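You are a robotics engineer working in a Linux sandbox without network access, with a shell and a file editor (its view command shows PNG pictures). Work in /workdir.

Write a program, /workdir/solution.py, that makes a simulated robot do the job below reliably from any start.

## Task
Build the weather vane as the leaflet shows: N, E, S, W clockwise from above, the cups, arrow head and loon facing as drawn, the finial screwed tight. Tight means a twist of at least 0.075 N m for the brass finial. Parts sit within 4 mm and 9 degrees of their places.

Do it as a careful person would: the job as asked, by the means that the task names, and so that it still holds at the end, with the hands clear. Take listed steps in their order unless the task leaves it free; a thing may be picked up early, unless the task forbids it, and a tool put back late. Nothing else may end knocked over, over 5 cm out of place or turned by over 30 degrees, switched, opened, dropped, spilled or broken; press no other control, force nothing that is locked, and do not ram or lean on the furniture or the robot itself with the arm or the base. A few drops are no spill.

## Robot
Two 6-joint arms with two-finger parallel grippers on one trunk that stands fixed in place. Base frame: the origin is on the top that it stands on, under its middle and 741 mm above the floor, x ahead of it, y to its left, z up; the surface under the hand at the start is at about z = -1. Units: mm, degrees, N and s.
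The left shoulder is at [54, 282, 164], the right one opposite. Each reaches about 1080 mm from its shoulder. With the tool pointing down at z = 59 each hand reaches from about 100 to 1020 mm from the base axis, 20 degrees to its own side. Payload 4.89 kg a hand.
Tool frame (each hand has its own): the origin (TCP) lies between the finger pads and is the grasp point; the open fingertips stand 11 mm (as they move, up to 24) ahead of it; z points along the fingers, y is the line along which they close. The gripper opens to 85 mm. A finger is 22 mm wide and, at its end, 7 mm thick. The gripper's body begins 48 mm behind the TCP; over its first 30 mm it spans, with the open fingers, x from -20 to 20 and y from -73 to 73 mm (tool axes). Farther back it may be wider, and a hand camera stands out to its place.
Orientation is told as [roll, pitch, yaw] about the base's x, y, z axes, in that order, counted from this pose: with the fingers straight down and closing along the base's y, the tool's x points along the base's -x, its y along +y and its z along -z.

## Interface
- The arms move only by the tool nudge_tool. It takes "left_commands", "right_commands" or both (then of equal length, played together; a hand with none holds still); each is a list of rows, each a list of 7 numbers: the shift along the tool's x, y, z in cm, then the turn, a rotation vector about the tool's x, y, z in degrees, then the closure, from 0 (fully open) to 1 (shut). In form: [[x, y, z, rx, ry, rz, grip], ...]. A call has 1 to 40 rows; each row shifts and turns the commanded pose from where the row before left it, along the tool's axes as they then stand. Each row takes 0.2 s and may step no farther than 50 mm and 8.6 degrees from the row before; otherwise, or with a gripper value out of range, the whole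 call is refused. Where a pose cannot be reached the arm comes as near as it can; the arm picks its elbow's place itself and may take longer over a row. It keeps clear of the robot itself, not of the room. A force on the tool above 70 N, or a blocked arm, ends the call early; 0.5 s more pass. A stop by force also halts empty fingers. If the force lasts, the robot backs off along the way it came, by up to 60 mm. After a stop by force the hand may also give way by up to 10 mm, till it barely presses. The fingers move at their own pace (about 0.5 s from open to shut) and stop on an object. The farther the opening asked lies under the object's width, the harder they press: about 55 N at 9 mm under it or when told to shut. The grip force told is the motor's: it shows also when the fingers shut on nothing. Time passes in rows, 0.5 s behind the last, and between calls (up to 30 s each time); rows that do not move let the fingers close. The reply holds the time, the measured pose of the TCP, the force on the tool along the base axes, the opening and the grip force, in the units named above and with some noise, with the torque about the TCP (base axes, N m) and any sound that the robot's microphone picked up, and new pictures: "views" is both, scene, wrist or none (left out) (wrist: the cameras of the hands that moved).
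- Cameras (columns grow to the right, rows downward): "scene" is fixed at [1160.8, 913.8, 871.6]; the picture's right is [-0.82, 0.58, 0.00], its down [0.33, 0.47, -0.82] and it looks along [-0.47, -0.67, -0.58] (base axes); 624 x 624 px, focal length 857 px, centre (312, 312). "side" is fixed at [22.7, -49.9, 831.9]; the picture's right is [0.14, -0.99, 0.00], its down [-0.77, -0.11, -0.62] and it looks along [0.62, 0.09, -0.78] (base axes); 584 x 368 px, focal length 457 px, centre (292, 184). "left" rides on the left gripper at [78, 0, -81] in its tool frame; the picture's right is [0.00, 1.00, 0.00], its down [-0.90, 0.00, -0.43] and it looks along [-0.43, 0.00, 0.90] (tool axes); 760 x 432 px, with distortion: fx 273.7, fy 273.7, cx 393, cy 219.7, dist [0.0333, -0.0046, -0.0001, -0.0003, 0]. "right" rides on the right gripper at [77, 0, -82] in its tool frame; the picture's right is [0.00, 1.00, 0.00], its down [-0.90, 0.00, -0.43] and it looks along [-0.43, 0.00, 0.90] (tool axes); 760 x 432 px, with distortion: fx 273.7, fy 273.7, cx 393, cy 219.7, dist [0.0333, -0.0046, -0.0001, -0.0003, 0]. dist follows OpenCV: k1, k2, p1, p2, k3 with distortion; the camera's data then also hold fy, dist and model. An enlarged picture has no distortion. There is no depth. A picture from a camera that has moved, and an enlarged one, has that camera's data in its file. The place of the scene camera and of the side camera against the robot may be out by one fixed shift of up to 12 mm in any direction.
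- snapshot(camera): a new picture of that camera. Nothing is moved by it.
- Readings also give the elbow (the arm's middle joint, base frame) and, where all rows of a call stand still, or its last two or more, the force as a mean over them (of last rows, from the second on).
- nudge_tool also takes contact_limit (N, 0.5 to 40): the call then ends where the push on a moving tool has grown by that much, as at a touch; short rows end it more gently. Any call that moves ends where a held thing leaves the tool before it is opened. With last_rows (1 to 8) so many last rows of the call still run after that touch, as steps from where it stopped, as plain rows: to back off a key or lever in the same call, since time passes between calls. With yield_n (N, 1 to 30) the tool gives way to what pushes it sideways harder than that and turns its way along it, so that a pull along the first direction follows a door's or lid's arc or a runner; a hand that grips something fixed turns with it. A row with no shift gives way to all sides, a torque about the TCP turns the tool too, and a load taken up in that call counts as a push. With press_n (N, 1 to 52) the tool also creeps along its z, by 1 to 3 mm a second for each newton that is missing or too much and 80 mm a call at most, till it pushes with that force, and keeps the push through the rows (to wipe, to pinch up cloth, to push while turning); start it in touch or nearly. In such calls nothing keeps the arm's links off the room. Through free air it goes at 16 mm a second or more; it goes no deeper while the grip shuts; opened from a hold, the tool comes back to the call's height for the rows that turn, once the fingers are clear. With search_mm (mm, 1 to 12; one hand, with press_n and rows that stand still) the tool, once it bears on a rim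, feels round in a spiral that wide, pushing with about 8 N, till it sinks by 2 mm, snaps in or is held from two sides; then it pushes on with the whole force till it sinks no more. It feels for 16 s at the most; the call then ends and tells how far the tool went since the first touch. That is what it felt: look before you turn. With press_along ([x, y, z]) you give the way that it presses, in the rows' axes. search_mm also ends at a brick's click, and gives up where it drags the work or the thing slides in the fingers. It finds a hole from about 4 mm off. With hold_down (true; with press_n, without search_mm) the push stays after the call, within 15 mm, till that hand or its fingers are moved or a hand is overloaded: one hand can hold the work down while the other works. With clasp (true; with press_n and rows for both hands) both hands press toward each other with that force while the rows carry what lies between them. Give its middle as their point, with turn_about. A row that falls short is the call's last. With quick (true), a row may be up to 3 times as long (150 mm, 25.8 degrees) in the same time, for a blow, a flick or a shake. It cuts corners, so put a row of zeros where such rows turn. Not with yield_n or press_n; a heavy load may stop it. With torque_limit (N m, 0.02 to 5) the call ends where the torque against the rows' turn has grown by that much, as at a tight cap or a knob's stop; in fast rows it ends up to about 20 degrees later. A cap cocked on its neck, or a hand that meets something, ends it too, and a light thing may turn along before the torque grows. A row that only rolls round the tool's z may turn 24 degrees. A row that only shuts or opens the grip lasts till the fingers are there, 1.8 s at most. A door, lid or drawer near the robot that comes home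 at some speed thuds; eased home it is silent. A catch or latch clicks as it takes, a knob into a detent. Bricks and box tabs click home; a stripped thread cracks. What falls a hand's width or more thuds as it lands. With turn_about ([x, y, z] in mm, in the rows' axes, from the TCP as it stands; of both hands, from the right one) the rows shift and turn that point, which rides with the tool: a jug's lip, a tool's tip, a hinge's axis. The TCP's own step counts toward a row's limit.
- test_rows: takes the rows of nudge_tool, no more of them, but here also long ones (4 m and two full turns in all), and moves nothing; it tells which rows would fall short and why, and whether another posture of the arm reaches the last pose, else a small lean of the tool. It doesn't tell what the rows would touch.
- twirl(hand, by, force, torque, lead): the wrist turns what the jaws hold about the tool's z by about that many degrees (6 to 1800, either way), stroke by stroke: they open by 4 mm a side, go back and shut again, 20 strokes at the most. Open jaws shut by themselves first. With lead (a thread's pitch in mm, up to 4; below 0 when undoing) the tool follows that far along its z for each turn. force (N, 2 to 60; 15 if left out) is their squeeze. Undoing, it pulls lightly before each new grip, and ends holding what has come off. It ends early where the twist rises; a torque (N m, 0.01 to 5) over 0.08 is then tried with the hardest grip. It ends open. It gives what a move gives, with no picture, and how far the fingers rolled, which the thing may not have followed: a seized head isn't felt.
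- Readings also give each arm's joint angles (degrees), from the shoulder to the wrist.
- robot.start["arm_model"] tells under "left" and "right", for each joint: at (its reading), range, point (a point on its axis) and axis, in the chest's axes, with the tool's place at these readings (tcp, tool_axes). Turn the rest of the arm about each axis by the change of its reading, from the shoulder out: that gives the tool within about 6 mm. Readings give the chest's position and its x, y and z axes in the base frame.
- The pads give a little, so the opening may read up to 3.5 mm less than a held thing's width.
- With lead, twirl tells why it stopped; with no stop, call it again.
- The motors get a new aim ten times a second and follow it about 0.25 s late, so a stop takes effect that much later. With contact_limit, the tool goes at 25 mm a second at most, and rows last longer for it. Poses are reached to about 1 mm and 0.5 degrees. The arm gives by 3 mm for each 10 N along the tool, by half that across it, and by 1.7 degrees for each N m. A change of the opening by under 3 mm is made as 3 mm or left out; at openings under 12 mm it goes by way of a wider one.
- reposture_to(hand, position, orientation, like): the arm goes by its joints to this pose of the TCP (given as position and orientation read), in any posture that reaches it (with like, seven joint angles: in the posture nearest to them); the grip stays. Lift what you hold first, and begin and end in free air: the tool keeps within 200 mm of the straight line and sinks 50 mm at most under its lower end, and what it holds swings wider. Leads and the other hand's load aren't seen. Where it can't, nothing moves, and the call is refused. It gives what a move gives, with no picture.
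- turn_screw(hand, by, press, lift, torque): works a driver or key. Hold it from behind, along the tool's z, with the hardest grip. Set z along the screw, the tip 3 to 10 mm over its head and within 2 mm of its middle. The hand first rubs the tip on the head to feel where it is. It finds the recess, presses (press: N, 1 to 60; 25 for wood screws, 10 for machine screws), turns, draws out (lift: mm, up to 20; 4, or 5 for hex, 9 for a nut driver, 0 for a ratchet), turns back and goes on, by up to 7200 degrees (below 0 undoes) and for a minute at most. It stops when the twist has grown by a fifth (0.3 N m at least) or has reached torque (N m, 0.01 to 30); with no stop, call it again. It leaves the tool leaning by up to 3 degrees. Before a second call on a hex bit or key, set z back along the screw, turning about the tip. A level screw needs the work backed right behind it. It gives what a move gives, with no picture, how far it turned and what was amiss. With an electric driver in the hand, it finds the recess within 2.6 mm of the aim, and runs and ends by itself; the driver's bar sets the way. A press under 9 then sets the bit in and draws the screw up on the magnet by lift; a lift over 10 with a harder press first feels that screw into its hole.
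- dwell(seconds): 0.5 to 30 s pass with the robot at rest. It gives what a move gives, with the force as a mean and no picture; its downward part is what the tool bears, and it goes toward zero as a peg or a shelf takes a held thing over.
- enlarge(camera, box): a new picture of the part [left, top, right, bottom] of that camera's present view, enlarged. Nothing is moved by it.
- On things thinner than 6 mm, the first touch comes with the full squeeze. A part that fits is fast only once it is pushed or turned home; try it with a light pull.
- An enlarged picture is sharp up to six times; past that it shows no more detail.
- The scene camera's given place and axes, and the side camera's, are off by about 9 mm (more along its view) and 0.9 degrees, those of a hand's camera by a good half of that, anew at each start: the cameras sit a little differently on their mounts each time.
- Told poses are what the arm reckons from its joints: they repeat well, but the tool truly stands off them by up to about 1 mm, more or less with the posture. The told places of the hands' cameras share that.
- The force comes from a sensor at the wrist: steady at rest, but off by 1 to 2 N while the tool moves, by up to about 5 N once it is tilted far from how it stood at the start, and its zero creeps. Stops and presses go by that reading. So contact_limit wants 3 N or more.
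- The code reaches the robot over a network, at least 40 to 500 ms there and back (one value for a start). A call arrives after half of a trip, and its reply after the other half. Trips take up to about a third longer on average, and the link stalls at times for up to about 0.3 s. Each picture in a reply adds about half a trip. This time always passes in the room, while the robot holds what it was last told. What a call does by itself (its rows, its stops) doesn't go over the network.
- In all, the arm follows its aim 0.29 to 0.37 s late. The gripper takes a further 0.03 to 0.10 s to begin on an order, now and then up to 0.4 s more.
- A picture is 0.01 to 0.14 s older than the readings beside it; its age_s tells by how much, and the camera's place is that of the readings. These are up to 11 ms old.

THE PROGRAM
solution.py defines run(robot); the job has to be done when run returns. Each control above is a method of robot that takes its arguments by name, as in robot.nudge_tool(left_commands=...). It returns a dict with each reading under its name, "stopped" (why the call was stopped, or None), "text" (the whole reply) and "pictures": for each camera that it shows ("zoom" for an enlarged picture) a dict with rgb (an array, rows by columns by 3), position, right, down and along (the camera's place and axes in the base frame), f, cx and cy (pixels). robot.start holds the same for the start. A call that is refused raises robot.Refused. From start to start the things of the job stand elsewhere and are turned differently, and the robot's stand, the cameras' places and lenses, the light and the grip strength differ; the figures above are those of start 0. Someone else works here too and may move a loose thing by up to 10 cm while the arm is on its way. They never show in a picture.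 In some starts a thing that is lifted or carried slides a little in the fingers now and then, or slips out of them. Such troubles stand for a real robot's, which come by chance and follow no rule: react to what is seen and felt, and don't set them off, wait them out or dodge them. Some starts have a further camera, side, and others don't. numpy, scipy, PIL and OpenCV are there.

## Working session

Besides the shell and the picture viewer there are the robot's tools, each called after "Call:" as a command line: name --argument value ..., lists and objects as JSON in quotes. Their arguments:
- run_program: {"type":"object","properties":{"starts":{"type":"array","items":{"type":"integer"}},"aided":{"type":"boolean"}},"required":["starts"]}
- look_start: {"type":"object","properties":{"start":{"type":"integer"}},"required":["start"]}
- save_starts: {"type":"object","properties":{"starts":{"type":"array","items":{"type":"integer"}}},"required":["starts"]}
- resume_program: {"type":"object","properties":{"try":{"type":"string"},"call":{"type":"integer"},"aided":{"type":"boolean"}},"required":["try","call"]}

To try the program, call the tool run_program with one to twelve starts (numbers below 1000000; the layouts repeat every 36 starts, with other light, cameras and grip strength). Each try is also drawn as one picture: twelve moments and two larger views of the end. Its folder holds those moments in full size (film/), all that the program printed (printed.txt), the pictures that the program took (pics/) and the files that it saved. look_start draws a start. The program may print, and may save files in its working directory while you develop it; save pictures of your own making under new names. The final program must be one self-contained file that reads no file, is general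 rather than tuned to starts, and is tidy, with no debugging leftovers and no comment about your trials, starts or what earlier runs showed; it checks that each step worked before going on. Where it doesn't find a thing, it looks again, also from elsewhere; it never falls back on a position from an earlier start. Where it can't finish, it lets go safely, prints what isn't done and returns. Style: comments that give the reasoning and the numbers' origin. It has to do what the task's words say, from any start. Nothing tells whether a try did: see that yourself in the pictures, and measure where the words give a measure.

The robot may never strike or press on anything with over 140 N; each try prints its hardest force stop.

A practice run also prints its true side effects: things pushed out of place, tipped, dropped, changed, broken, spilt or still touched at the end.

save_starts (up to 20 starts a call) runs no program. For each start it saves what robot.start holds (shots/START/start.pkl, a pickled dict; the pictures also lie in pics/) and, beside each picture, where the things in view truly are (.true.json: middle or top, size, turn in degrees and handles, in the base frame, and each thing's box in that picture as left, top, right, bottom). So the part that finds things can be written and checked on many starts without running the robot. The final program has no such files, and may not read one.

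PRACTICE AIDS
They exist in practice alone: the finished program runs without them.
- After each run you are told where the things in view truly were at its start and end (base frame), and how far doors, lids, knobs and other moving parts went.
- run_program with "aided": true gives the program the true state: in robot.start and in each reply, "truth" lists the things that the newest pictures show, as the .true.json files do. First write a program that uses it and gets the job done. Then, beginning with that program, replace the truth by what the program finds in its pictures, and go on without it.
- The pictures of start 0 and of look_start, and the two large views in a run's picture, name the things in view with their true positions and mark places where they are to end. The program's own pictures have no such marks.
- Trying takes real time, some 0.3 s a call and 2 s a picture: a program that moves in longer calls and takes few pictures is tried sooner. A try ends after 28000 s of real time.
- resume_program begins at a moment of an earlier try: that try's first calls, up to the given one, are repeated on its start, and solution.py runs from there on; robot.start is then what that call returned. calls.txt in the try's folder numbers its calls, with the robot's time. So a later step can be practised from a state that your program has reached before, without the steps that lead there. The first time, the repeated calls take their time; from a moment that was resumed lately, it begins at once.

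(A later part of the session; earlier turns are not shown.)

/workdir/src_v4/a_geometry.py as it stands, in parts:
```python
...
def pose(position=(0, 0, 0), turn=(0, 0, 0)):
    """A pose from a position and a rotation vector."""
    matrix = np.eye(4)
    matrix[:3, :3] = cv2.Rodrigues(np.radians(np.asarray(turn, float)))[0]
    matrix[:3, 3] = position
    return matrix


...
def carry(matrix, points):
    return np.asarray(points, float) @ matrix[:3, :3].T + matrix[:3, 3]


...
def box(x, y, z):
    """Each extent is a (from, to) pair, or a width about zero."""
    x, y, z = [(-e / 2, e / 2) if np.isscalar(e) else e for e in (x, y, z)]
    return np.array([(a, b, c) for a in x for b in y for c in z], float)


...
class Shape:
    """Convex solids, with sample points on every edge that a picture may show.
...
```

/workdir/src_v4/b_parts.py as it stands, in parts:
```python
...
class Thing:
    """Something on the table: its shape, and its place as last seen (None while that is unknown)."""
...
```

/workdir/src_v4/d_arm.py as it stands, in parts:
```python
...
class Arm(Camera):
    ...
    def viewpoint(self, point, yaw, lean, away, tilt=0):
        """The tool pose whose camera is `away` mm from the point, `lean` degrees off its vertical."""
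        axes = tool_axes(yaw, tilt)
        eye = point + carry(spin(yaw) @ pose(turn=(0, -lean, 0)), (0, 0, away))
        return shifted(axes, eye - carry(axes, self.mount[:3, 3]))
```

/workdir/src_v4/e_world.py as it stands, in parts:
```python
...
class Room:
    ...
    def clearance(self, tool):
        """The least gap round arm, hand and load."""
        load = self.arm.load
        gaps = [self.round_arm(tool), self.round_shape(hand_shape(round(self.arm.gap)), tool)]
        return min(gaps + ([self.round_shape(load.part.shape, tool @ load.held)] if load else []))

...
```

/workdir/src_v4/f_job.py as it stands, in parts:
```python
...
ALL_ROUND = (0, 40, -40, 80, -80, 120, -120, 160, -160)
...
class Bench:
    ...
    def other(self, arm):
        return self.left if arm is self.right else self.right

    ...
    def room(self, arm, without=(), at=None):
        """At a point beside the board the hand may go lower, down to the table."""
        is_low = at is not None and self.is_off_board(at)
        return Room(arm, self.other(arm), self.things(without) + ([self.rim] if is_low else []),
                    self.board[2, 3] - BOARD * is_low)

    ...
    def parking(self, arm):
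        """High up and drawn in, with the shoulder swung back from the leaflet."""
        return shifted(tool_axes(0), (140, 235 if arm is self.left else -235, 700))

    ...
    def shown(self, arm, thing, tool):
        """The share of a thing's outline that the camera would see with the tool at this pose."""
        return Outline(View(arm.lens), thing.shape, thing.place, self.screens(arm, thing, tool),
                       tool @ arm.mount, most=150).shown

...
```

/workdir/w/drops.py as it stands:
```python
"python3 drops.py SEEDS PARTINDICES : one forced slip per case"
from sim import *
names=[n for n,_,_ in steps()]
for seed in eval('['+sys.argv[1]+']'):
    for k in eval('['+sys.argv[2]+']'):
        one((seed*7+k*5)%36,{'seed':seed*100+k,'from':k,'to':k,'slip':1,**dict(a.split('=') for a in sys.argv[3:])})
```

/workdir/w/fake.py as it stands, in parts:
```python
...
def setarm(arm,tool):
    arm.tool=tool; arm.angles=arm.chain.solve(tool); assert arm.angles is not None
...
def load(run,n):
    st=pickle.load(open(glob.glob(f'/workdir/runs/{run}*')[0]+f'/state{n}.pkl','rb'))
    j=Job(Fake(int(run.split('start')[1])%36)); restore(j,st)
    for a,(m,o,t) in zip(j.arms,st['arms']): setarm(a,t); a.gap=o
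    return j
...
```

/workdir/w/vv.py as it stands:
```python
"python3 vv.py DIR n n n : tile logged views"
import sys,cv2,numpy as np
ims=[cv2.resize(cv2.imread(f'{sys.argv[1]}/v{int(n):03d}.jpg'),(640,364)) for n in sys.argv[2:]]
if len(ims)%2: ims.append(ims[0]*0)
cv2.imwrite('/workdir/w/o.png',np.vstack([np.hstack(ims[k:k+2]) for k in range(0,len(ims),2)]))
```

View /workdir/w/o.png

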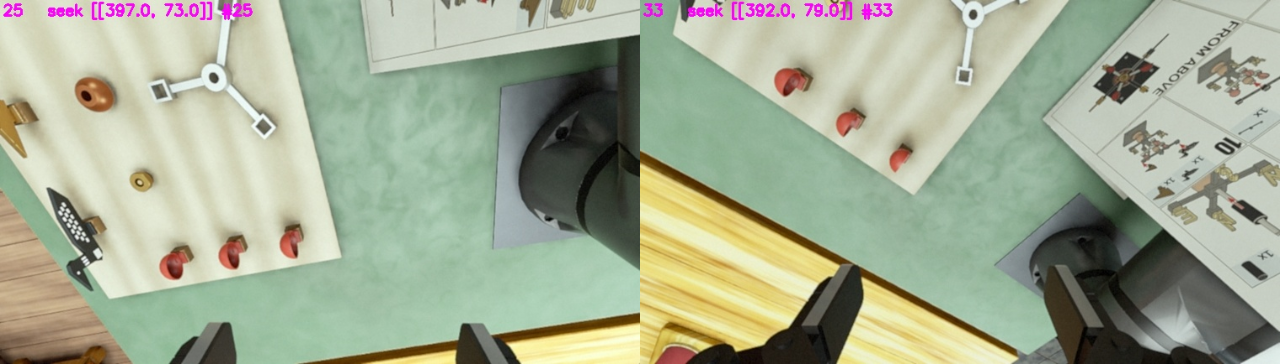

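```bash
cd /workdir/w; pkill -f sim.py; pkill -f drops.py; cat dev.py | head -30; cat > t50.py <<'EOF'
from fake import *
j=load('026_start203','00')
for a in j.arms: a.reaches=lambda p:True
spot=carry(j.board,(392,79,0))
th=Thing("something", Shape([box(30, 30, (8, 30))]), pose(spot))
for arm in j.arms:
    setarm(j.other(arm),j.parking(j.other(arm))); room=j.room(arm)
    for away in (206,296,400):
        for lean in (35,50,20):
            print(arm.name,away,lean,[(round(room.clearance(t)),round(j.shown(arm,th,t),1)) for t in [arm.viewpoint(th.middle,y,lean,away,np.clip(30-np.degrees(70/away),15,25)-lean) for y in ALL_ROUND]])
EOF
python3 t50.py; cd ..; python3 w/vv.py runs/026_start205 21 22; sed -n 42,75p runs/026_start205/log.txt | cut -c1-150
```

```text
import sys, pickle, glob
sys.path.insert(0,'/workdir/w')
for f in sorted(glob.glob('/workdir/src/[a-z]_*.py')): exec(compile(open(f).read(),f,'exec'))
def log(*a): print(' '.join(_fmt(x) for x in a if not isinstance(x,(View,Shape))))
def dump(*a): pass
from orth import orth, ld, sheet
np.set_printoptions(precision=2,suppress=True,linewidth=200)
def draw(view,items,k=1,crop=False,name=''):
    im=cv2.resize(view.rgb[:,:,::-1],None,fx=k,fy=k,interpolation=cv2.INTER_CUBIC); im=(255*(im/255.)**0.75).astype('u1')
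    allp=[]
    for it in items:
        o=Outline(view,it[0],it[1],it[2] if len(it)>2 else (),most=3000)
        for p in o.pixels: cv2.circle(im,tuple(int(v) for v in np.round(((p+.5)*k-.5)*8)),8,(0,255,0),-1,cv2.LINE_AA,3)
        allp.append(o.pixels)
    if crop:
        p=np.vstack(allp)*k
        if len(p):
            lo=np.maximum(p.min(0)-20,0).astype(int); hi=(p.max(0)+20).astype(int); im=im[lo[1]:hi[1],lo[0]:hi[0]].copy()
    cv2.putText(im,name,(3,14),0,.5,(255,0,255),2)
    return im
def fixed(pic,D):
    c=camera_pose(pic)@D; p=dict(pic); p.update(position=c[:3,3],right=c[:3,0],down=c[:3,1],along=c[:3,2]); return p
fmt=_fmt
right 206 35 [(-100, 1.0), (20, 1.0), (-100, 1.0), (20, 1.0), (-100, 1.0), (5, 1.0), (-100, 1.0), (-100, 1.0), (-100, 1.0)]
right 206 50 [(19, 1.0), (20, 1.0), (-100, 1.0), (20, 1.0), (-100, 1.0), (20, 1.0), (-100, 1.0), (-100, 1.0), (-100, 1.0)]
right 206 20 [(-100, 1.0), (-100, 1.0), (-100, 1.0), (-100, 1.0), (-100, 1.0), (-100, 1.0), (-100, 1.0), (-100, 1.0), (-100, 1.0)]
right 296 35 [(-100, 1.0), (20, 1.0), (-100, 1.0), (20, 1.0), (-100, 1.0), (20, 1.0), (-100, 1.0), (-100, 1.0), (-100, 1.0)]
right 296 50 [(20, 1.0), (20, 1.0), (-100, 1.0), (20, 1.0), (-100, 1.0), (20, 1.0), (-100, 1.0), (-100, 1.0), (-100, 1.0)]
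right 296 20 [(-100, 1.0), (-100, 1.0), (-100, 1.0), (-100, 1.0), (-100, 1.0), (-100, 1.0), (-100, 1.0), (-100, 1.0), (-100, 1.0)]
right 400 35 [(-100, 1.0), (20, 1.0), (-100, 1.0), (20, 1.0), (-100, 1.0), (20, 1.0), (-100, 1.0), (-100, 1.0), (-100, 1.0)]
right 400 50 [(-14, 1.0), (16, 1.0), (-100, 1.0), (20, 1.0), (-100, 1.0), (20, 1.0), (-100, 1.0), (-100, 1.0), (-100, 1.0)]
right 400 20 [(-100, 1.0), (-100, 1.0), (-100, 1.0), (-100, 1.0), (-100, 1.0), (-100, 1.0), (-100, 1.0), (-100, 1.0), (-100, 1.0)]
left 206 35 [(-32, 1.0), (3, 1.0), (-38, 1.0), (20, 1.0), (-36, 1.0), (11, 1.0), (-35, 1.0), (-10, 1.0), (-100, 1.0)]
left 206 50 [(-100, 1.0), (-10, 1.0), (-25, 1.0), (20, 1.0), (-23, 1.0), (20, 1.0), (-32, 1.0), (-19, 1.0), (-100, 1.0)]
left 206 20 [(-13, 1.0), (-11, 1.0), (-14, 1.0), (-10, 1.0), (-15, 1.0), (-10, 1.0), (-15, 1.0), (-12, 1.0), (-100, 1.0)]
left 296 35 [(-100, 1.0), (13, 1.0), (-50, 1.0), (20, 1.0), (-35, 1.0), (20, 1.0), (-35, 1.0), (-5, 1.0), (-100, 1.0)]
left 296 50 [(-100, 1.0), (-100, 1.0), (1, 1.0), (20, 1.0), (-7, 1.0), (20, 1.0), (-35, 1.0), (-21, 1.0), (-100, 1.0)]
left 296 20 [(-15, 1.0), (-5, 1.0), (-21, 1.0), (2, 1.0), (-21, 1.0), (4, 1.0), (-17, 1.0), (-4, 1.0), (-100, 1.0)]
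left 400 35 [(-100, 1.0), (-100, 1.0), (-30, 1.0), (20, 1.0), (-21, 1.0), (20, 1.0), (-33, 1.0), (-4, 1.0), (-100, 1.0)]
left 400 50 [(-100, 1.0), (-100, 1.0), (20, 1.0), (20, 1.0), (7, 1.0), (20, 1.0), (-36, 1.0), (-28, 1.0), (-100, 1.0)]
left 400 20 [(-21, 1.0), (-3, 1.0), (-30, 1.0), (11, 1.0), (-29, 1.0), (13, 1.0), (-22, 1.0), (0, 1.0), (-100, 1.0)]
  seek [] #27
  seek [[229.0, 281.0]] #28
  seek [] #29
  seek [[283.0, -68.0]] #30
  seek [[229.0, 282.0]] #31
  seek [] #32
!! the ring is not to be seen
== call 223 t 506.70 cpu 173.02 wall 1017.13
  seek [[-397.0, -176.0] [-193.0, -151.0] [-281.0, -146.0] [-136.0, -85.0] [-262.0, -79.0] [-238.0, -5.0] [-148.0, -10.0] [-398.0, 1.0]] #33
  identify skirt [0.77 0.00 0.00 0.00 0.00 0.79 0.00 0.00 0.00 0.00 0.00 0.00 0.00 0.00 0.00 0.93] (-280.8 -145.2 0.4 |0.5 0.5 -98.7) #34
  identify skirt [0.77 0.00 0.00 0.00 0.00 0.79 0.00 0.00 0.00 0.00 0.00 0.00 0.00 0.00 0.00 0.93] (-280.8 -145.2 0.4 |0.5 0.5 -98.7) #35
  seek [[-196.0, -151.0] [-88.0, -157.0] [-137.0, -83.0] [-268.0, -77.0] [-235.0, -2.0] [-152.0, -5.0]] #36
  identify large ball [0.00 0.00 0.00 0.00 0.00 0.00 0.61 0.00 0.00 0.00 0.00 0.00 0.00 0.00 0.94] (-193.4 -145.5 0.1 |0.4 -0.0 -89.6) #37
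  identify large ball [0.00 0.00 0.00 0.00 0.00 0.00 0.61 0.00 0.00 0.00 0.00 0.00 0.00 0.00 0.94] (-193.4 -145.5 0.1 |0.4 -0.0 -89.6) #38
  seek [[-267.0, -88.0] [-136.0, -87.0] [-184.0, 24.0] [-244.0, 86.0]] #39
  identify cross [0.00 0.00 0.00 0.69 0.00 0.00 0.00 0.00 0.00 0.00 0.00 0.00 0.56 0.93] (-193.7 38.3 0.1 |0.0 -0.1 -45.0) #40
  identify cross [0.00 0.00 0.00 0.69 0.00 0.00 0.00 0.00 0.00 0.00 0.00 0.00 0.56 0.93] (-193.7 38.3 0.1 |0.0 -0.1 -45.0) #41
  seek [[-375.0, -108.0] [-253.0, -89.0]] #42
  identify S [0.00 0.00 0.00 0.00 0.00 0.00 0.00 0.00 0.00 0.55 0.74 0.68 0.58] (-372.5 -78.3 13.7 |-0.4 -0.2 -0.1) #43
  identify S [0.00 0.00 0.00 0.00 0.00 0.00 0.00 0.00 0.00 0.55 0.74 0.68 0.58] (-372.5 -78.3 13.7 |-0.4 -0.2 -0.1) #44
  identify S [0.00 0.00 0.00 0.00 0.00 0.00 0.00 0.00 0.00 0.55 0.74 0.68 0.58 0.00 0.00 0.00 0.00 0.00 0.00 0.00 0.00 0.00 0.56 0.74 0.69 0.58] (-372
  identify S [0.00 0.00 0.00 0.00 0.00 0.00 0.00 0.00 0.00 0.55 0.74 0.68 0.58 0.00 0.00 0.00 0.00 0.00 0.00 0.00 0.00 0.00 0.56 0.74 0.69 0.58] (-372
  identify S [0.00 0.00 0.00 0.00 0.00 0.00 0.00 0.00 0.00 0.55 0.74 0.68 0.58 0.00 0.00 0.00 0.00 0.00 0.00 0.00 0.00 0.00 0.56 0.74 0.69 0.58 0.00 0
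  identify S [0.00 0.00 0.00 0.00 0.00 0.00 0.00 0.00 0.00 0.55 0.74 0.68 0.58 0.00 0.00 0.00 0.00 0.00 0.00 0.00 0.00 0.00 0.56 0.74 0.69 0.58 0.00 0
  identify sleeve [0.00 0.00 0.00 0.00 0.00 0.00 0.00 0.00 0.97 0.00 0.00 0.00] (-261.1 -73.1 -0.0 |0.2 -0.3 -98.1) #49
  identify sleeve [0.00 0.00 0.00 0.00 0.00 0.00 0.00 0.00 0.97 0.00 0.00 0.00] (-261.1 -73.1 -0.0 |0.2 -0.3 -98.1) #50
  track S 0.87 (0.4 0.4 0.0 |-0.0 0.0 -1.0) #51
  seek [[-346.0, 10.0] [-346.0, 96.0]] #52
  identify N [0.56 0.00 0.00 0.00 0.00 0.00 0.00 0.00 0.00 0.61 0.77] (-372.6 0.2 13.5 |1.2 0.0 -0.8) #53
  identify N [0.56 0.00 0.00 0.00 0.00 0.00 0.00 0.00 0.00 0.61 0.77] (-372.6 0.2 13.5 |1.2 0.0 -0.8) #54
  identify N [0.56 0.00 0.00 0.00 0.00 0.00 0.00 0.00 0.00 0.61 0.77 0.56 0.00 0.00 0.00 0.00 0.58 0.00 0.00 0.00 0.56 0.77] (-372.6 0.2 13.5 |1.2 0.1
  identify N [0.56 0.00 0.00 0.00 0.00 0.00 0.00 0.00 0.00 0.61 0.77 0.56 0.00 0.00 0.00 0.00 0.58 0.00 0.00 0.00 0.56 0.77] (-372.6 0.2 13.5 |1.2 0.1
  identify N [0.56 0.00 0.00 0.00 0.00 0.00 0.00 0.00 0.00 0.61 0.77 0.56 0.00 0.00 0.00 0.00 0.58 0.00 0.00 0.00 0.56 0.77 0.00 0.56 0.00 0.00 0.67 0
  identify N [0.56 0.00 0.00 0.00 0.00 0.00 0.00 0.00 0.00 0.61 0.77 0.56 0.00 0.00 0.00 0.00 0.58 0.00 0.00 0.00 0.56 0.77 0.00 0.56 0.00 0.00 0.67 0
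```

View /workdir/w/o.png

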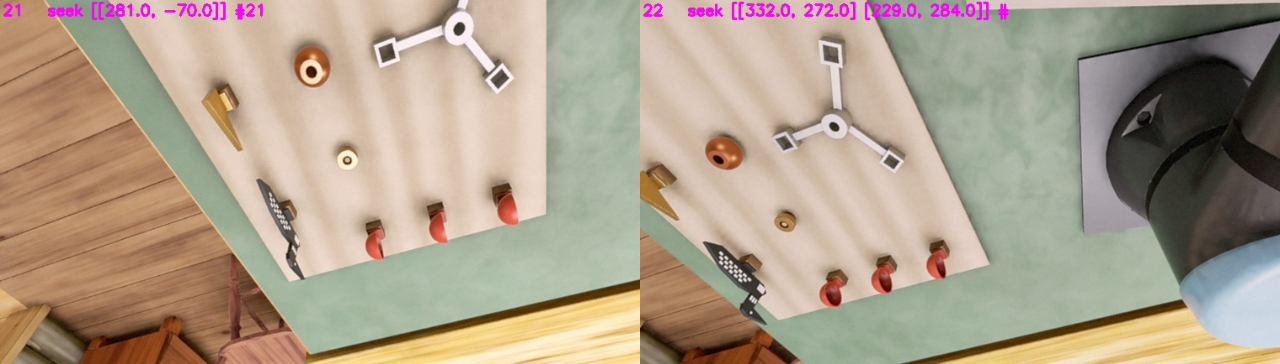

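```bash
cd /workdir; for r in 202 206 211; do echo "--- $r"; grep -B4 -A9 'missed the bar' runs/026_start$r/log.txt | cut -c1-150; done
```

```text
--- 202
plan bar left tilts 0.00 0.04 cam 0.00 width 22.65 pinch [-0.0, 0.0, 17.52]
  close 0.93 (0.5 0.5 0.0 |0.0 0.0 0.4) #107
   stop: touch
  shut 35.90 22.65 (-0.1 0.6 -4.2 |0.4 -0.1 0.2) [1.2, -0.7, 1.5]
!! the fingers missed the bar
== call 562 t 951.90 cpu 114.36 wall 1517.96
  seek [[-3.0, -153.0] [-87.0, -153.0] [84.0, -152.0]] #108
  identify bar [0.93] (0.1 -150.8 -1.0 |-0.6 -0.2 0.4) #109
  identify bar [0.93] (0.1 -150.8 -1.0 |-0.6 -0.2 0.4) #110
plan bar left tilts 0.64 0.04 cam 0.01 width 22.65 pinch [-0.0, 0.0, 17.52]
  close 0.92 (-0.4 0.1 0.0 |0.0 -0.0 -0.2) #111
  shut 22.70 22.65 (-0.1 0.0 0.1 |0.2 0.2 -0.1) [-0.1, 0.0, 2.0]
  track foot 0.95 (-0.1 -0.1 0.0 |0.0 -0.0 0.0) #112
  held 0.94 (0.2 -0.2 -0.6 |-0.1 -0.1 -0.1) 22.70 #113
--- 206
== call 529 t 1005.00 cpu 120.28 wall 1547.89
plan bar left tilts 0.00 0.02 cam 0.00 width 23.86 pinch [-0.0, 0.0, 14.95]
  close 0.94 (0.9 0.2 0.0 |-0.0 0.0 0.1) #101
  shut 14.50 23.86 (-0.8 -0.7 0.4 |-0.4 -0.1 0.3) [4.9, -1.1, 1.6]
!! the fingers missed the bar
== call 541 t 1028.20 cpu 121.35 wall 1601.20
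  seek [[-80.0, -123.0]] #102
  identify bar [0.93] (-77.6 -118.8 -0.7 |-1.6 -0.1 -0.5) #103
  identify bar [0.93] (-77.6 -118.8 -0.7 |-1.6 -0.1 -0.5) #104
plan bar left tilts 10.20 9.98 cam 0.17 width 23.86 pinch [0.0, 0.0, 17.45]
  close 0.92 (0.4 0.4 0.1 |0.0 0.0 -0.1) #105
  shut 24.10 23.86 (-0.6 0.3 -0.6 |0.1 0.2 0.4) [0.7, -0.2, -0.5]
  track foot 0.88 (0.2 0.2 0.0 |0.0 0.0 -0.0) #106
  held 0.91 (0.1 -0.4 -0.1 |0.0 0.1 0.0) 24.10 #107
--- 211
plan bar left tilts 0.00 0.00 cam -0.00 width 23.21 pinch [0.0, 0.0, 14.99]
  close 0.90 (0.2 0.7 0.0 |-0.0 0.0 -0.0) #119
   stop: touch
  shut 36.40 23.21 (-0.3 1.0 -3.3 |0.8 0.4 0.2) [0.2, 0.1, 2.7]
!! the fingers missed the bar
== call 573 t 973.40 cpu 282.41 wall 2038.35
  seek [[-1.0, -159.0] [-89.0, -157.0] [88.0, -157.0]] #120
  identify bar [0.90] (-0.4 -155.1 -1.3 |-2.3 0.2 -0.2) #121
  identify bar [0.90] (-0.4 -155.1 -1.3 |-2.3 0.2 -0.2) #122
plan bar left tilts 2.71 5.00 cam -0.05 width 23.21 pinch [-0.0, 0.0, 17.49]
  close 0.89 (0.7 -0.6 0.0 |-0.0 0.0 0.3) #123
  shut 23.20 23.21 (0.0 0.1 -0.1 |0.1 0.0 -0.1) [-1.1, 0.5, 1.5]
  track foot 0.85 (-0.1 0.0 0.0 |0.0 -0.0 -0.0) #124
  held 0.86 (-0.2 0.0 -0.5 |-0.5 -0.1 -0.5) 23.20 #125
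```

```bash
cd /workdir; grep -n 'plan finial' runs/026_start202/log.txt; awk '/plan finial/{p=1} p' runs/026_start202/log.txt | grep -v "  step" | cut -c1-130 | awk 'NR<14||NR%3==0||/!!|track/' | head -70;  awk '/plan finial/{p=1} p' runs/026_start202/log.txt | awk '/stroke/{printf "\nS"} /step/{printf " %s",$2}' | tail -42 | cut -c1-200
```

```text
270:plan finial right tilts 5.60 4.97 cam -0.10 width 23.03 pinch [-0.0, 0.0, 21.0]
plan finial right tilts 5.60 4.97 cam -0.10 width 23.03 pinch [-0.0, 0.0, 21.0]
  close 0.81 (0.1 1.1 0.0 |0.0 -0.0 1.0) #131
  shut 24.00 23.03 (0.3 -0.0 0.1 |-0.1 -0.1 -0.1) [1.6, -0.7, -0.5]
  track foot 0.93 (0.5 -0.1 -0.0 |0.0 -0.0 -0.3) #132
  held 0.91 (0.2 0.2 0.4 |0.1 0.0 -0.1) 24.00 #133
  side 0.14 0.00 #134
  free 0.91 0.91 (0.1 0.2 0.7 |0.1 0.3 -0.2)
  down 5 (0.4 -0.6 7.0 |-0.2 -0.1 0.2) [2.1, -2.0, 3.8] 24.00
   stop: touch
  down -1.50 (0.4 -0.6 7.0 |-0.2 -0.1 0.2) [1.8, -1.2, 1.8] 24.00
   stop: touch
  down -1.50 (0.4 -0.6 7.0 |-0.2 -0.1 0.2) [1.5, -0.9, 1.5] 24.00
  track finial 0.87 (0.1 -0.4 -1.4 |0.2 0.1 0.0) #135
  stroke (-0.2 -0.8 -0.2 |-0.1 -0.1 35.2) [4.5, 0.8, 1.0] 0.02 24.00
  stroke (0.2 0.1 -0.1 |0.3 0.0 34.7) [5.7, -0.7, 0.9] 0.03 24.00
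  stroke (-0.1 -0.3 -0.5 |-0.1 -0.2 34.8) [4.0, 1.3, 1.5] 0.03 24.30
  stroke (-0.5 -0.3 -0.4 |-0.2 -0.2 34.9) [7.2, -1.5, 0.5] 0.05 24.30
  stroke (0.1 0.3 -0.3 |0.0 0.0 35.0) [4.3, 0.2, 0.1] 0.03 24.00
  stroke (0.4 0.5 0.1 |-0.0 -0.1 35.0) [4.1, 1.1, -0.1] 0.04 24.00
  stroke (-0.1 0.2 0.7 |-0.1 0.1 34.8) [4.4, 1.4, 0.1] 0.05 24.00
  stroke (0.3 -0.1 -0.0 |-0.1 0.0 35.3) [-1.7, -3.1, 1.0] 0.03 24.00
  stroke (0.1 0.2 -0.0 |0.1 0.0 35.0) [2.3, -3.6, -1.0] 0.03 24.00
  stroke (-0.1 0.2 0.5 |0.0 0.0 -11.6) [1.0, -0.2, 0.9] -0.07 24.00
   stop: stopped in row 2 (right hand): the torque grew by the amount asked; th
  stroke (0.2 -0.4 0.3 |-0.1 -0.2 -34.0) [0.4, -0.3, 0.8] -0.09 24.00
   stop: stopped in row 2 (right hand): the torque grew by the amount asked; th
  stroke (-0.0 -0.6 1.8 |-0.2 -0.2 -34.1) [0.8, 0.0, 0.0] -0.09 24.30
   stop: stopped in row 2 (right hand): the torque grew by the amount asked; th
  stroke (0.1 -0.3 1.6 |0.2 -0.1 -33.9) [1.1, -0.4, 0.4] -0.10 24.30
   stop: stopped in row 2 (right hand): the torque grew by the amount asked; th
  stroke (-0.2 -0.1 1.5 |0.0 -0.1 -34.4) [0.5, 0.4, -0.1] -0.09 24.30
   stop: stopped in row 2 (right hand): the torque grew by the amount asked; th
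  stroke (-0.6 0.2 -0.3 |0.1 0.0 -34.4) [0.8, 1.1, 0.3] -0.10 24.30
   stop: stopped in row 2 (right hand): the torque grew by the amount asked; th
  stroke (0.3 -0.1 1.4 |-0.0 0.2 -34.4) [0.9, -0.4, 0.3] -0.10 24.30
   stop: stopped in row 2 (right hand): the torque grew by the amount asked; th
  stroke (-0.1 -0.1 1.5 |-0.1 0.2 -34.3) [0.9, 0.5, 1.1] -0.09 24.30
   stop: stopped in row 2 (right hand): the torque grew by the amount asked; th
  stroke (0.5 -0.4 1.4 |-0.1 -0.0 -34.0) [0.8, 0.1, 0.3] -0.11 24.30
   stop: stopped in row 2 (right hand): the torque grew by the amount asked; th
  stroke (0.1 -0.2 1.7 |-0.2 -0.2 -34.0) [-0.1, 0.9, 0.7] -0.11 24.30
!! the finial doesn't come tight
  track finial 0.84 (-0.3 0.1 -7.7 |-0.1 0.1 -0.0) #136
   stop: stopped in row 2 (right hand): the torque grew by the amount asked; th
  stroke (-0.1 -0.2 -0.4 |0.1 0.1 -34.1) [0.5, -0.3, 0.5] -0.11 24.30
   stop: stopped in row 2 (right hand): the torque grew by the amount asked; th
  stroke (-0.2 -0.1 -0.3 |-0.1 -0.1 -33.4) [2.2, 1.8, -0.9] -0.10 24.00
   stop: stopped in row 2 (right hand): the torque grew by the amount asked; th
  stroke (-0.1 -0.2 2.0 |0.2 0.1 -34.3) [0.9, 0.8, -0.1] -0.09 24.30
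   stop: stopped in row 2 (right hand): the torque grew by the amount asked; th
  stroke (0.3 -0.4 1.8 |0.3 -0.2 -33.6) [0.9, 0.8, 0.8] -0.09 24.30
   stop: stopped in row 2 (right hand): the torque grew by the amount asked; th
  stroke (0.5 -0.5 2.2 |0.1 0.0 -33.9) [1.0, 1.3, 0.2] -0.10 24.30
   stop: stopped in row 2 (right hand): the torque grew by the amount asked; th
  stroke (0.1 -0.3 1.5 |0.1 -0.1 -33.7) [1.2, 1.1, -0.2] -0.08 24.00
   stop: stopped in row 2 (right hand): the torque grew by the amount asked; th
  stroke (-0.3 -0.1 1.4 |-0.0 -0.2 -33.6) [0.9, 0.8, 0.2] -0.09 24.30
   stop: stopped in row 2 (right hand): the torque grew by the amount asked; th
  stroke (0.5 -0.4 -0.2 |-0.2 -0.4 -33.9) [0.3, 0.5, 0.4] -0.09 24.30
   stop: stopped in row 2 (right hand): the torque grew by the amount asked; th
  stroke (0.0 0.0 -0.0 |0.1 -0.2 -33.8) [0.7, 0.6, -1.2] -0.11 24.30
   stop: stopped in row 2 (right hand): the torque grew by the amount asked; th
  stroke (-0.2 0.2 0.5 |-0.2 0.1 -33.8) [0.9, 1.0, -0.1] -0.09 24.30
   stop: stopped in row 2 (right hand): the torque grew by the amount asked; th
  stroke (-0.4 -0.1 1.5 |0.0 0.1 -33.9) [-0.2, 0.1, -0.1] -0.10 24.00
  track finial 0.84 (0.1 0.1 0.1 |-0.1 0.3 1.8) #137
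  track cross 0.72 (0.5 0.2 0.2 |-0.4 -0.3 -4.8) #138
  track N 0.90 (-0.4 0.2 -0.0 |0.2 -0.4 -1.1) #139
  track cross 0.75 (-0.1 0.9 0.2 |-3.4 0.2 -0.8) #140
  track E 0.61 (-1.3 1.0 -0.1 |0.4 -0.4 -0.8) #141
S 0.12 0.13 0.12 0.16
S 0.14 0.14 0.14 0.17
S 0.13 0.14 0.17
S 0.05 0.12 0.13 0.16
S 0.10 0.12 0.13 0.16
S 0.12 0.11 0.13 0.15 0.15 0.14 0.14 0.13 0.11 0.11 0.11 0.10 0.10 0.06 0.06 0.06 0.14 0.18
S 0.13 0.12 0.15 0.15 0.14 0.14 0.13 0.11 0.11 0.10 0.10 0.10 0.09 0.08 0.05 0.06 0.13 0.14 0.18
S 0.13 0.11 0.11 0.16
S 0.12 0.12 0.13 0.16
S 0.14 0.13 0.12 0.14 0.14 0.14 0.13 0.13 0.13 0.12 0.10 0.12 0.10 0.10 0.07 0.07 0.11 0.12 0.17
S 0.12 0.13 0.13 0.13 0.12 0.15 0.15 0.13 0.13 0.12 0.10 0.11 0.11 0.08 0.06 0.05 0.11 0.13 0.16
S 0.12 0.13 0.12 0.12 0.12 0.13 0.14 0.13 0.13 0.13 0.11 0.10 0.09 0.10 0.07 0.06 0.08 0.13 0.16
S 0.14 0.14 0.12 0.13 0.12 0.10 0.09 0.07 0.06 0.06 0.10 0.14 0.13 0.13 0.13 0.13 0.14 0.14 0.18
S 0.12 0.14 0.13 0.13 0.12 0.11 0.12 0.14 0.12 0.12 0.12 0.09 0.09 0.09 0.06 0.05 0.11 0.13 0.17
S 0.13 0.13 0.12 0.12 0.12 0.11 0.12 0.12 0.12 0.12 0.10 0.11 0.10 0.06 0.07 0.07 0.09 0.14 0.16
S 0.13 0.13 0.11 0.12 0.14 0.16
S 0.13 0.15 0.15 0.13 0.14 0.16
S 0.15 0.13 0.14 0.14 0.15 0.17
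S 0.14 0.14 0.14 0.14 0.13 0.13 0.13 0.14 0.14 0.12 0.12 0.12 0.08 0.10 0.09 0.09 0.11 0.16
S 0.14 0.14 0.14 0.11 0.12 0.15 0.16
S 0.12 0.14 0.15 0.14 0.15 0.14 0.13 0.15 0.13 0.13 0.13 0.12 0.11 0.10 0.08 0.07 0.10 0.17
S 0.13 0.13 0.14 0.13 0.14 0.14 0.17
S 0.14 0.15 0.15 0.14 0.15 0.15 0.15 0.16
S 0.14 0.14 0.14 0.13 0.15 0.13 0.15 0.16
S 0.15 0.14 0.15 0.14 0.12 0.16
S 0.14 0.14 0.14 0.14 0.14 0.13 0.16
S 0.14 0.14 0.14 0.14 0.14 0.14 0.13 0.16
S 0.14 0.13 0.11 0.15 0.14 0.13 0.14 0.16
S 0.13 0.11 0.12 0.13 0.12 0.13 0.11 0.15 0.16
S 0.13 0.13 0.14 0.11 0.14 0.12 0.14 0.15 0.14 0.14 0.14 0.12 0.09 0.12 0.07 0.07 0.06 0.13 0.17
S 0.14 0.13 0.13 0.13 0.12 0.11 0.15 0.16
S 0.12 0.14 0.15 0.12 0.14 0.14 0.12 0.15 0.15 0.12 0.12 0.10 0.09 0.09 0.06 0.07 0.06 0.14 0.18
S 0.13 0.14 0.13 0.13 0.12 0.16
S 0.08 0.11 0.12 0.14 0.12 0.13 0.17
S 0.12 0.12 0.13 0.13 0.13 0.14 0.13 0.15 0.13 0.13 0.12 0.10 0.10 0.10 0.10 0.07 0.05 0.07 0.14 0.19
S 0.13 0.12 0.12 0.11 0.13 0.11 0.14 0.14 0.13 0.13 0.12 0.10 0.11 0.10 0.10 0.06 0.05 0.06 0.13 0.15 0.19
S 0.13 0.13 0.13 0.12 0.12 0.17
S 0.13 0.13 0.12 0.13 0.12 0.12 0.15 0.15 0.15 0.14 0.12 0.12 0.10 0.10 0.11 0.08 0.06 0.07 0.15 0.20
S 0.15 0.13 0.13 0.12 0.13 0.12 0.15 0.16
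S 0.12 0.12 0.12 0.13 0.13 0.11 0.16
S 0.12 0.12 0.13 0.13 0.14 0.13 0.17
S 0.12 0.11 0.13 0.17
```

```bash
cd /workdir; awk '/plan finial/{p=1} p' runs/026_start202/log.txt | grep "stroke\|  step\|stop" | sed -n 35,75p | cut -c1-100; for r in runs/025* runs/026_start2{00,01,04,06,07,08,09,10,11}; do echo; echo -n $r $(grep -c '  stroke' $r/log.txt); awk '/stroke/{t=$(NF-1)} /  step/{if(t!=""){printf "\n  S(%s)",t; t=""}; printf " %s/%s",$2,$5}' $r/log.txt | tr -d ']' | cut -c1-220; done
```

```text
  step 0.11 [0.5, -1.2, 4.7]
  step 0.11 [0.5, -1.1, 5.5]
  step 0.11 [0.7, -1.5, 5.4]
  step 0.12 [0.4, -1.5, 5.0]
  step 0.13 [0.4, -0.8, 5.3]
  step 0.13 [0.5, -0.9, 5.1]
  step 0.11 [0.3, -0.7, 5.4]
  step 0.12 [0.4, -0.9, 5.5]
  step 0.10 [0.6, -1.1, 5.4]
  step 0.10 [0.9, -0.9, 6.0]
  step 0.04 [0.1, -0.7, 5.7]
  step 0.07 [0.4, -0.5, 3.4]
  step 0.11 [0.8, -0.4, 3.5]
  step 0.12 [0.6, -0.1, 3.3]
  step 0.14 [0.9, -0.4, 3.8]
  step 0.13 [0.0, -0.6, 3.3]
  step 0.14 [0.2, -0.8, 2.8]
  step 0.14 [0.4, -0.6, 2.9]
  step 0.13 [0.2, -0.3, 3.5]
  step 0.13 [-0.1, -0.4, 3.4]
  step 0.12 [3.0, 1.3, 2.7]
  step 0.18 [0.4, -0.3, 3.0]
   stop: stopped in row 2 (right hand): the torque grew by the amount asked; th
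  stroke (0.5 -0.2 -0.1 |0.1 -0.1 -33.7) [1.1, -0.1, 0.5] -0.09 24.00
  step 0.13 [1.0, -0.3, 5.3]
  step 0.12 [0.8, -0.5, 5.3]
  step 0.11 [0.7, 0.0, 5.0]
  step 0.12 [0.3, -0.6, 5.3]
  step 0.11 [0.4, -0.7, 4.5]
  step 0.09 [0.4, -0.7, 4.6]
  step 0.07 [0.9, -0.1, 4.7]
  step 0.03 [0.8, -1.4, 4.4]
  step 0.05 [0.7, -0.7, 2.6]
  step 0.06 [0.6, -0.6, 3.4]
  step 0.12 [0.4, -0.5, 3.4]
  step 0.14 [0.7, -0.8, 2.9]
  step 0.13 [0.5, -0.3, 3.2]
  step 0.13 [0.5, 0.0, 2.6]
  step 0.14 [0.9, -0.2, 2.6]
  step 0.16 [1.1, -0.5, 2.7]
   stop: stopped in row 2 (right hand): the torque grew by the amount asked; th

runs/025_start101 27
  S(-0.08) 0.04/4.2 0.04/4.5 0.06/4.0 0.06/4.2 0.07/4.3 0.08/4.2 0.26/4.1

runs/025_start114 33
  S(-0.06) 0.09/5.1 0.10/5.2 0.09/4.9 0.09/5.0 0.09/5.0 0.08/4.8 0.07/4.8 0.16/5.3
  S(-0.06) 0.08/4.7 0.10/5.1 0.25/4.8

runs/025_start129 34
  S(-0.07) 0.04/4.0 0.04/4.7 0.04/5.0 0.05/4.5 0.03/5.0
  S(-0.07) 0.03/5.2 0.03/4.9 0.04/4.4 0.06/4.7 0.04/5.1
  S(-0.09) 0.03/4.4 0.03/5.0 0.18/5.0
  S(-0.09) 0.03/4.8 0.08/4.4 0.22/4.7

runs/026_start200 38
  S(-0.03) 0.07/4.6 0.08/4.3 0.09/4.5 0.09/4.5 0.09/4.8 0.10/4.1 0.12/4.1 0.12/4.7 0.11/4.4 0.10/4.6 0.11/2.3
  S(-0.04) 0.10/4.3 0.09/4.7 0.08/4.7 0.09/4.7 0.08/4.8 0.09/5.0 0.10/4.9 0.09/5.1 0.09/4.7 0.08/4.4 0.08/4.5 0.08/2.6 0.06/2.9 0.05/3.1 0.06/2.7 0.02/2.8 0.01/2.6 0.03/2.7 0.07/2.8 0.10/2.4 0.14/2.9 0.19/3.2
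  S(-0.04) 0.08/4.5 0.07/4.7 0.10/4.5 0.08/4.3 0.10/4.6 0.07/5.0 0.09/4.8 0.10/4.9 0.10/4.1 0.09/4.3 0.09/4.4 0.06/2.9 0.09/2.8 0.07/2.6 0.07/3.2 0.03/3.0 0.01/3.2 0.02/3.0 0.05/2.8 0.09/3.0 0.14/2.8 0.17/2.7
  S(-0.05) 0.10/4.4 0.09/4.6 0.10/4.5 0.10/4.5 0.10/4.6 0.13/4.6 0.13/4.5 0.11/4.6 0.11/4.2 0.10/2.8 0.08/2.9 0.08/3.0 0.07/3.0 0.07/2.7 0.06/3.1 0.05/2.8 0.02/3.1 0.01/3.2 0.07/2.8 0.09/3.1 0.13/2.9 0.17/2.9
  S(-0.05) 0.08/5.0 0.07/4.7 0.08/4.4 0.09/4.6 0.06/4.7 0.12/4.7 0.13/4.3 0.13/4.6 0.09/3.9 0.11/2.5 0.09/2.6 0.09/2.5 0.10/2.8 0.06/2.8 0.06/2.8 0.04/2.3 0.03/2.8 0.02/2.8 0.03/2.6 0.09/2.6 0.12/2.4 0.16/2.4
  S(-0.04) 0.07/4.7 0.07/4.6 0.09/4.7 0.08/4.8 0.09/5.0 0.08/4.9 0.08/4.8 0.08/4.5 0.09/4.0 0.09/4.1 0.08/4.0 0.07/4.2 0.07/2.6 0.07/2.6 0.03/2.7 0.01/2.4 0.01/2.7 0.02/2.7 0.06/2.8 0.09/2.7 0.13/3.2 0.18/3.0
  S(-0.03) 0.10/4.4 0.09/4.8 0.09/4.3 0.09/4.2 0.08/4.0 0.09/4.4 0.12/4.1 0.13/4.5 0.10/4.6 0.10/3.9 0.11/2.5 0.09/2.5 0.09/2.4 0.07/3.1 0.07/3.0 0.07/2.6 0.02/2.7 0.02/2.6 0.04/2.7 0.07/2.8 0.12/2.6 0.15/2.8 0.19/2.8
  S(-0.04) 0.09/4.6 0.09/4.5 0.16/4.5
  S(-0.04) 0.09/4.9 0.08/4.8 0.11/4.6 0.12/5.2 0.16/4.8
  S(-0.02) 0.10/4.7 0.09/4.6 0.08/4.5 0.15/4.4 0.15/4.4 0.13/4.7 0.13/4.6 0.13/2.6 0.14/2.8 0.12/2.6 0.10/2.3 0.09/2.8 0.07/3.4 0.06/3.0 0.07/2.9 0.06/2.6 0.04/3.0 0.02/2.7 0.06/2.5 0.09/2.5 0.14/2.7 0.17/2.9
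  S(-0.03) 0.09/4.9 0.11/4.8 0.09/4.6 0.10/4.6 0.15/4.7 0.13/4.0 0.12/4.0 0.12/4.4 0.11/2.8 0.11/2.4 0.11/2.7 0.09/2.8 0.10/2.7 0.06/2.4 0.07/2.4 0.05/2.5 0.03/2.4 -0.01/2.5 0.01/2.5 0.08/2.7 0.11/2.9 0.15/2.8 0.18/2.5
  S(-0.03) 0.11/4.6 0.11/4.6 0.09/4.5 0.15/3.9 0.14/4.4 0.14/4.3 0.14/4.2 0.13/4.0 0.14/3.1 0.13/2.4 0.12/2.7 0.10/2.7 0.09/2.2 0.07/2.9 0.06/2.6 0.09/3.3 0.05/2.9 0.04/3.2 0.03/2.7 0.03/2.9 0.09/2.9 0.10/2.9 0.15/3.0 0.
  S(0.03) 0.21/4.7

runs/026_start201 33
  S(-0.06) 0.08/4.5 0.08/4.6 0.09/4.7 0.09/4.6 0.10/4.8 0.10/5.0
  S(-0.08) 0.11/4.5 0.10/4.9 0.13/4.8 0.12/5.1 0.11/4.8 0.13/4.8 0.13/5.0 0.13/4.5 0.12/5.0 0.15/4.7 0.16/4.7
  S(-0.12) 0.12/4.4 0.11/4.2 0.12/4.4 0.11/4.3 0.10/4.5 0.09/4.7 0.08/2.9 0.07/2.6 0.06/2.7 0.06/2.2 0.00/2.5 0.03/2.3 0.07/2.1 0.11/2.6 0.11/2.6 0.14/2.5 0.14/2.5 0.14/2.4 0.13/2.1 0.15/1.9 0.13/2.1 0.16/2.5
  S(-0.08) 0.20/4.0

runs/026_start204 37
  S(-0.05) 0.08/5.3 0.08/5.1 0.09/5.3 0.10/5.3 0.08/4.8 0.09/4.9 0.09/4.9 0.10/5.1 0.10/5.3 0.10/5.0 0.11/5.0 0.11/5.2 0.11/5.1 0.11/5.3 0.12/5.1 0.12/5.2 0.30/5.3

runs/026_start206 35
  S(-0.08) 0.05/4.3 0.06/4.1 0.05/3.9 0.06/3.7 0.06/3.8 0.13/3.3 0.13/3.1 0.11/3.4 0.12/3.2 0.10/2.7 0.09/2.7 0.08/1.2 0.08/1.7 0.08/2.2 0.07/1.8 0.06/1.4 0.04/1.7 0.03/1.9 0.07/2.5 0.14/2.7 0.18/2.6
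  S(-0.08) 0.04/4.7 0.05/4.2 0.05/3.4 0.12/3.7 0.14/4.1 0.13/4.2 0.12/3.8 0.11/3.6 0.11/1.8 0.11/1.7 0.10/1.8 0.08/1.3 0.07/1.8 0.07/2.6 0.06/2.3 0.02/2.4 0.02/2.1 0.02/1.7 0.08/2.3 0.10/2.4 0.14/2.1 0.16/2.3
  S(-0.08) 0.05/4.1 0.05/4.5 0.04/4.2 0.12/4.0 0.14/4.3 0.12/3.8 0.12/3.6 0.11/3.5 0.10/3.4 0.10/1.7 0.10/1.3 0.09/1.4 0.08/1.6 0.06/2.1 0.05/1.9 0.05/1.8 0.02/1.9 0.01/1.5 0.03/1.7 0.08/1.7 0.14/1.8 0.16/2.1
  S(-0.09) 0.03/4.4 0.05/4.8 0.09/4.6 0.14/4.2 0.14/4.2 0.13/4.3 0.11/4.3 0.11/4.1 0.11/4.1 0.09/2.8 0.11/2.5 0.09/1.6 0.08/2.0 0.07/2.2 0.05/2.0 0.02/2.7 0.02/2.7 0.02/3.0 0.03/2.7 0.09/2.5 0.13/2.7 0.17/3.0
  S(-0.08) 0.05/4.6 0.05/4.2 0.15/3.9 0.14/4.0 0.14/3.7 0.13/3.9 0.11/4.1 0.10/4.0 0.11/2.5 0.11/2.3 0.09/2.2 0.08/2.6 0.07/2.4 0.08/2.4 0.06/2.1 0.05/2.5 0.03/1.9 0.02/1.9 0.09/2.2 0.13/2.4 0.15/2.0 0.19/2.4

runs/026_start207 34
  S(-0.11) 0.08/2.6 0.09/2.5 0.08/2.2 0.10/2.5 0.09/3.2 0.11/2.6 0.10/3.1 0.11/3.2 0.11/3.0 0.11/2.9 0.13/3.2 0.12/3.0 0.12/2.2 0.11/2.7 0.11/2.4 0.18/2.1
  S(-0.10) 0.24/2.5

runs/026_start208 28
  S(-0.04) 0.11/4.7 0.11/4.3 0.14/4.5 0.13/4.6 0.14/4.3 0.14/4.2 0.15/4.4 0.14/4.3 0.15/4.2 0.15/4.4 0.16/4.4
  S(-0.09) 0.14/4.7 0.13/4.3 0.14/4.6 0.11/4.5 0.14/4.6 0.14/4.6 0.32/4.8

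runs/026_start209 27
  S(-0.07) 0.06/4.0 0.05/4.4 0.06/4.2 0.07/4.7 0.07/4.7 0.07/4.5 0.07/4.3 0.08/4.1 0.08/4.5 0.29/4.3

runs/026_start210 32
  S(-0.07) 0.08/4.6 0.08/4.8 0.07/5.2 0.07/5.2 0.07/5.2 0.08/5.0 0.20/5.0

runs/026_start211 35
  S(-0.06) 0.06/4.3 0.06/3.8 0.06/3.9 0.08/3.8 0.09/4.1 0.07/3.8 0.09/3.6 0.09/3.6 0.08/4.0 0.08/3.7 0.09/3.5 0.09/3.3 0.10/3.2 0.09/3.7 0.11/3.7 0.26/4.2
```

```bash
cd /workdir; awk '/plan skirt/{p=1} /plan N/{p=0} p' runs/026_start204/log.txt | cut -c1-130
```

```text
plan skirt right tilts 50.00 50.00 cam 0.77 width 29.00 pinch [-4.0, 0.0, 19.09]
  close 0.95 (0.2 0.2 0.1 |0.0 -0.0 -0.5) #20
  shut 28.00 29.00 (0.7 0.2 -0.8 |0.1 -0.1 0.1) [0.1, -0.8, 4.9]
  track foot 0.82 (-0.2 -0.3 0.0 |-0.0 -0.0 0.3) #21
  held 0.94 (-0.3 0.8 -0.3 |0.0 0.6 0.3) 27.20 #22
  side 0.63 0.97 #23
  free 0.96 0.96 (-0.4 0.8 -0.0 |0.4 1.9 1.6)
  down 197.99 (-0.3 -0.6 198.5 |0.2 0.1 -0.2) [-0.3, 0.2, 1.6] 27.20
   stop: touch
  down 5 (-1.5 -1.8 72.1 |-0.0 0.1 -0.2) [0.3, 0.4, 3.2] 26.80
   stop: touch
  down 5 (-1.7 -1.9 72.1 |0.0 0.1 -0.2) [0.2, 0.4, 3.1] 26.80
!! the skirt caught 72 mm over its place
== call 134 t 263.50 cpu 121.05 wall 795.10
  track foot 0.75 (-0.0 -0.0 -0.0 |-0.0 -0.0 0.1) #24
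  held 0.30 (-0.4 1.1 -0.5 |-0.0 -0.1 -0.4) 26.80 #25
  side 0.65 0.65 #26
  free 0.48 0.95 (-4.9 -0.3 0.6 |0.1 2.7 0.8) !! slid #27
  down 197.99 (0.4 -0.3 197.9 |-0.0 0.0 0.2) [0.0, 0.1, 1.1] 26.80
  down 5 (0.1 0.9 5.0 |-0.0 0.0 0.2) [-0.1, 0.1, 1.5] 26.80
  down -1.50 (0.1 0.8 0.1 |0.0 0.1 0.2) [-1.0, 0.5, 4.9] 26.80
  track skirt 0.96 (-0.1 0.7 0.5 |-0.0 -0.2 -0.1) #28
== call 155 t 300.60 cpu 122.06 wall 844.08
plan large ball right tilts 50.00 50.00 cam 0.77 width 46.40 pinch [0.0, 0.0, 8.44]
  close 0.91 (-0.2 0.3 0.0 |-0.0 -0.0 0.1) #29
  shut 42.80 46.40 (0.3 -0.2 0.1 |0.1 0.1 0.1) [0.9, 0.4, 2.4]
  track foot 0.84 (0.0 0.0 -0.0 |-0.0 0.0 -0.2) #30
  held 0.95 (0.7 0.2 -0.2 |0.0 -0.0 -0.0) 42.80 #31
  side 0.55 0.97 #32
  free 0.96 0.96 (0.5 0.3 0.3 |-0.0 0.5 0.1)
  down 178.65 (0.2 -0.1 178.6 |-0.2 0.3 -0.3) [0.1, -0.2, 1.8] 42.80
  down 5 (0.3 -0.1 5.0 |-0.2 0.3 -0.3) [0.0, 0.1, 1.8] 42.80
  down -1.50 (0.8 -0.1 0.6 |-0.0 -0.0 -0.3) [-0.8, -0.1, 7.7] 42.80
  track large ball 0.89 (0.2 -0.1 0.2 |-0.1 0.0 -0.6) #33
== call 183 t 346.10 cpu 127.72 wall 901.73
plan cross right tilts 50.00 50.00 cam 0.77 width 43.70 pinch [-7.0, 0.0, 17.37]
  close 0.86 (0.1 0.9 0.0 |0.0 -0.0 0.1) #34
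  shut 43.60 43.70 (0.8 0.0 0.1 |-0.4 0.3 -0.0) [-1.1, -0.6, 0.4]
  track foot 0.82 (0.1 0.1 0.0 |-0.0 -0.0 0.0) #35
  held 0.84 (0.1 0.4 -0.3 |-0.1 0.3 0.2) 43.60 #36
  side 0.68 0.94 #37
  free 0.89 0.90 (0.1 0.4 -0.1 |0.1 -0.1 0.5)
  down 141.92 (-0.8 0.3 142.1 |0.2 -0.0 -0.3) [0.4, -0.1, 1.6] 43.60
   stop: touch
  down 5 (-0.3 -0.2 6.8 |0.3 -0.2 -0.2) [-1.8, 0.9, 1.8] 43.60
   stop: touch
  down -1.50 (-0.4 -0.2 6.8 |0.6 -0.1 -0.1) [-2.6, 1.5, 2.3] 43.60
!! the cross caught 7 mm over its place
== call 209 t 383.60 cpu 130.20 wall 954.26
  track foot 0.83 (-0.0 -0.2 -0.0 |-0.0 -0.0 0.2) #38
  held 0.86 (-0.0 -0.1 -0.2 |-0.0 0.1 -0.0) 43.60 #39
  side 0.67 0.93 #40
  free 0.90 0.90 (-0.1 -0.0 0.3 |0.2 -0.5 0.3)
  down 141.92 (0.2 -0.1 142.1 |0.1 0.0 0.2) [0.2, 0.3, 1.4] 43.60
  down 5 (-0.2 0.2 5.1 |0.3 -0.0 0.1) [-3.7, 0.3, 2.1] 43.60
   stop: touch
  down -1.50 (-0.2 0.3 0.4 |0.5 -0.2 0.1) [-2.4, 0.8, 3.1] 43.60
  track cross 0.88 (-0.6 -0.2 0.8 |-0.1 -0.2 0.2) #41
== call 227 t 416.10 cpu 131.30 wall 1007.81
```

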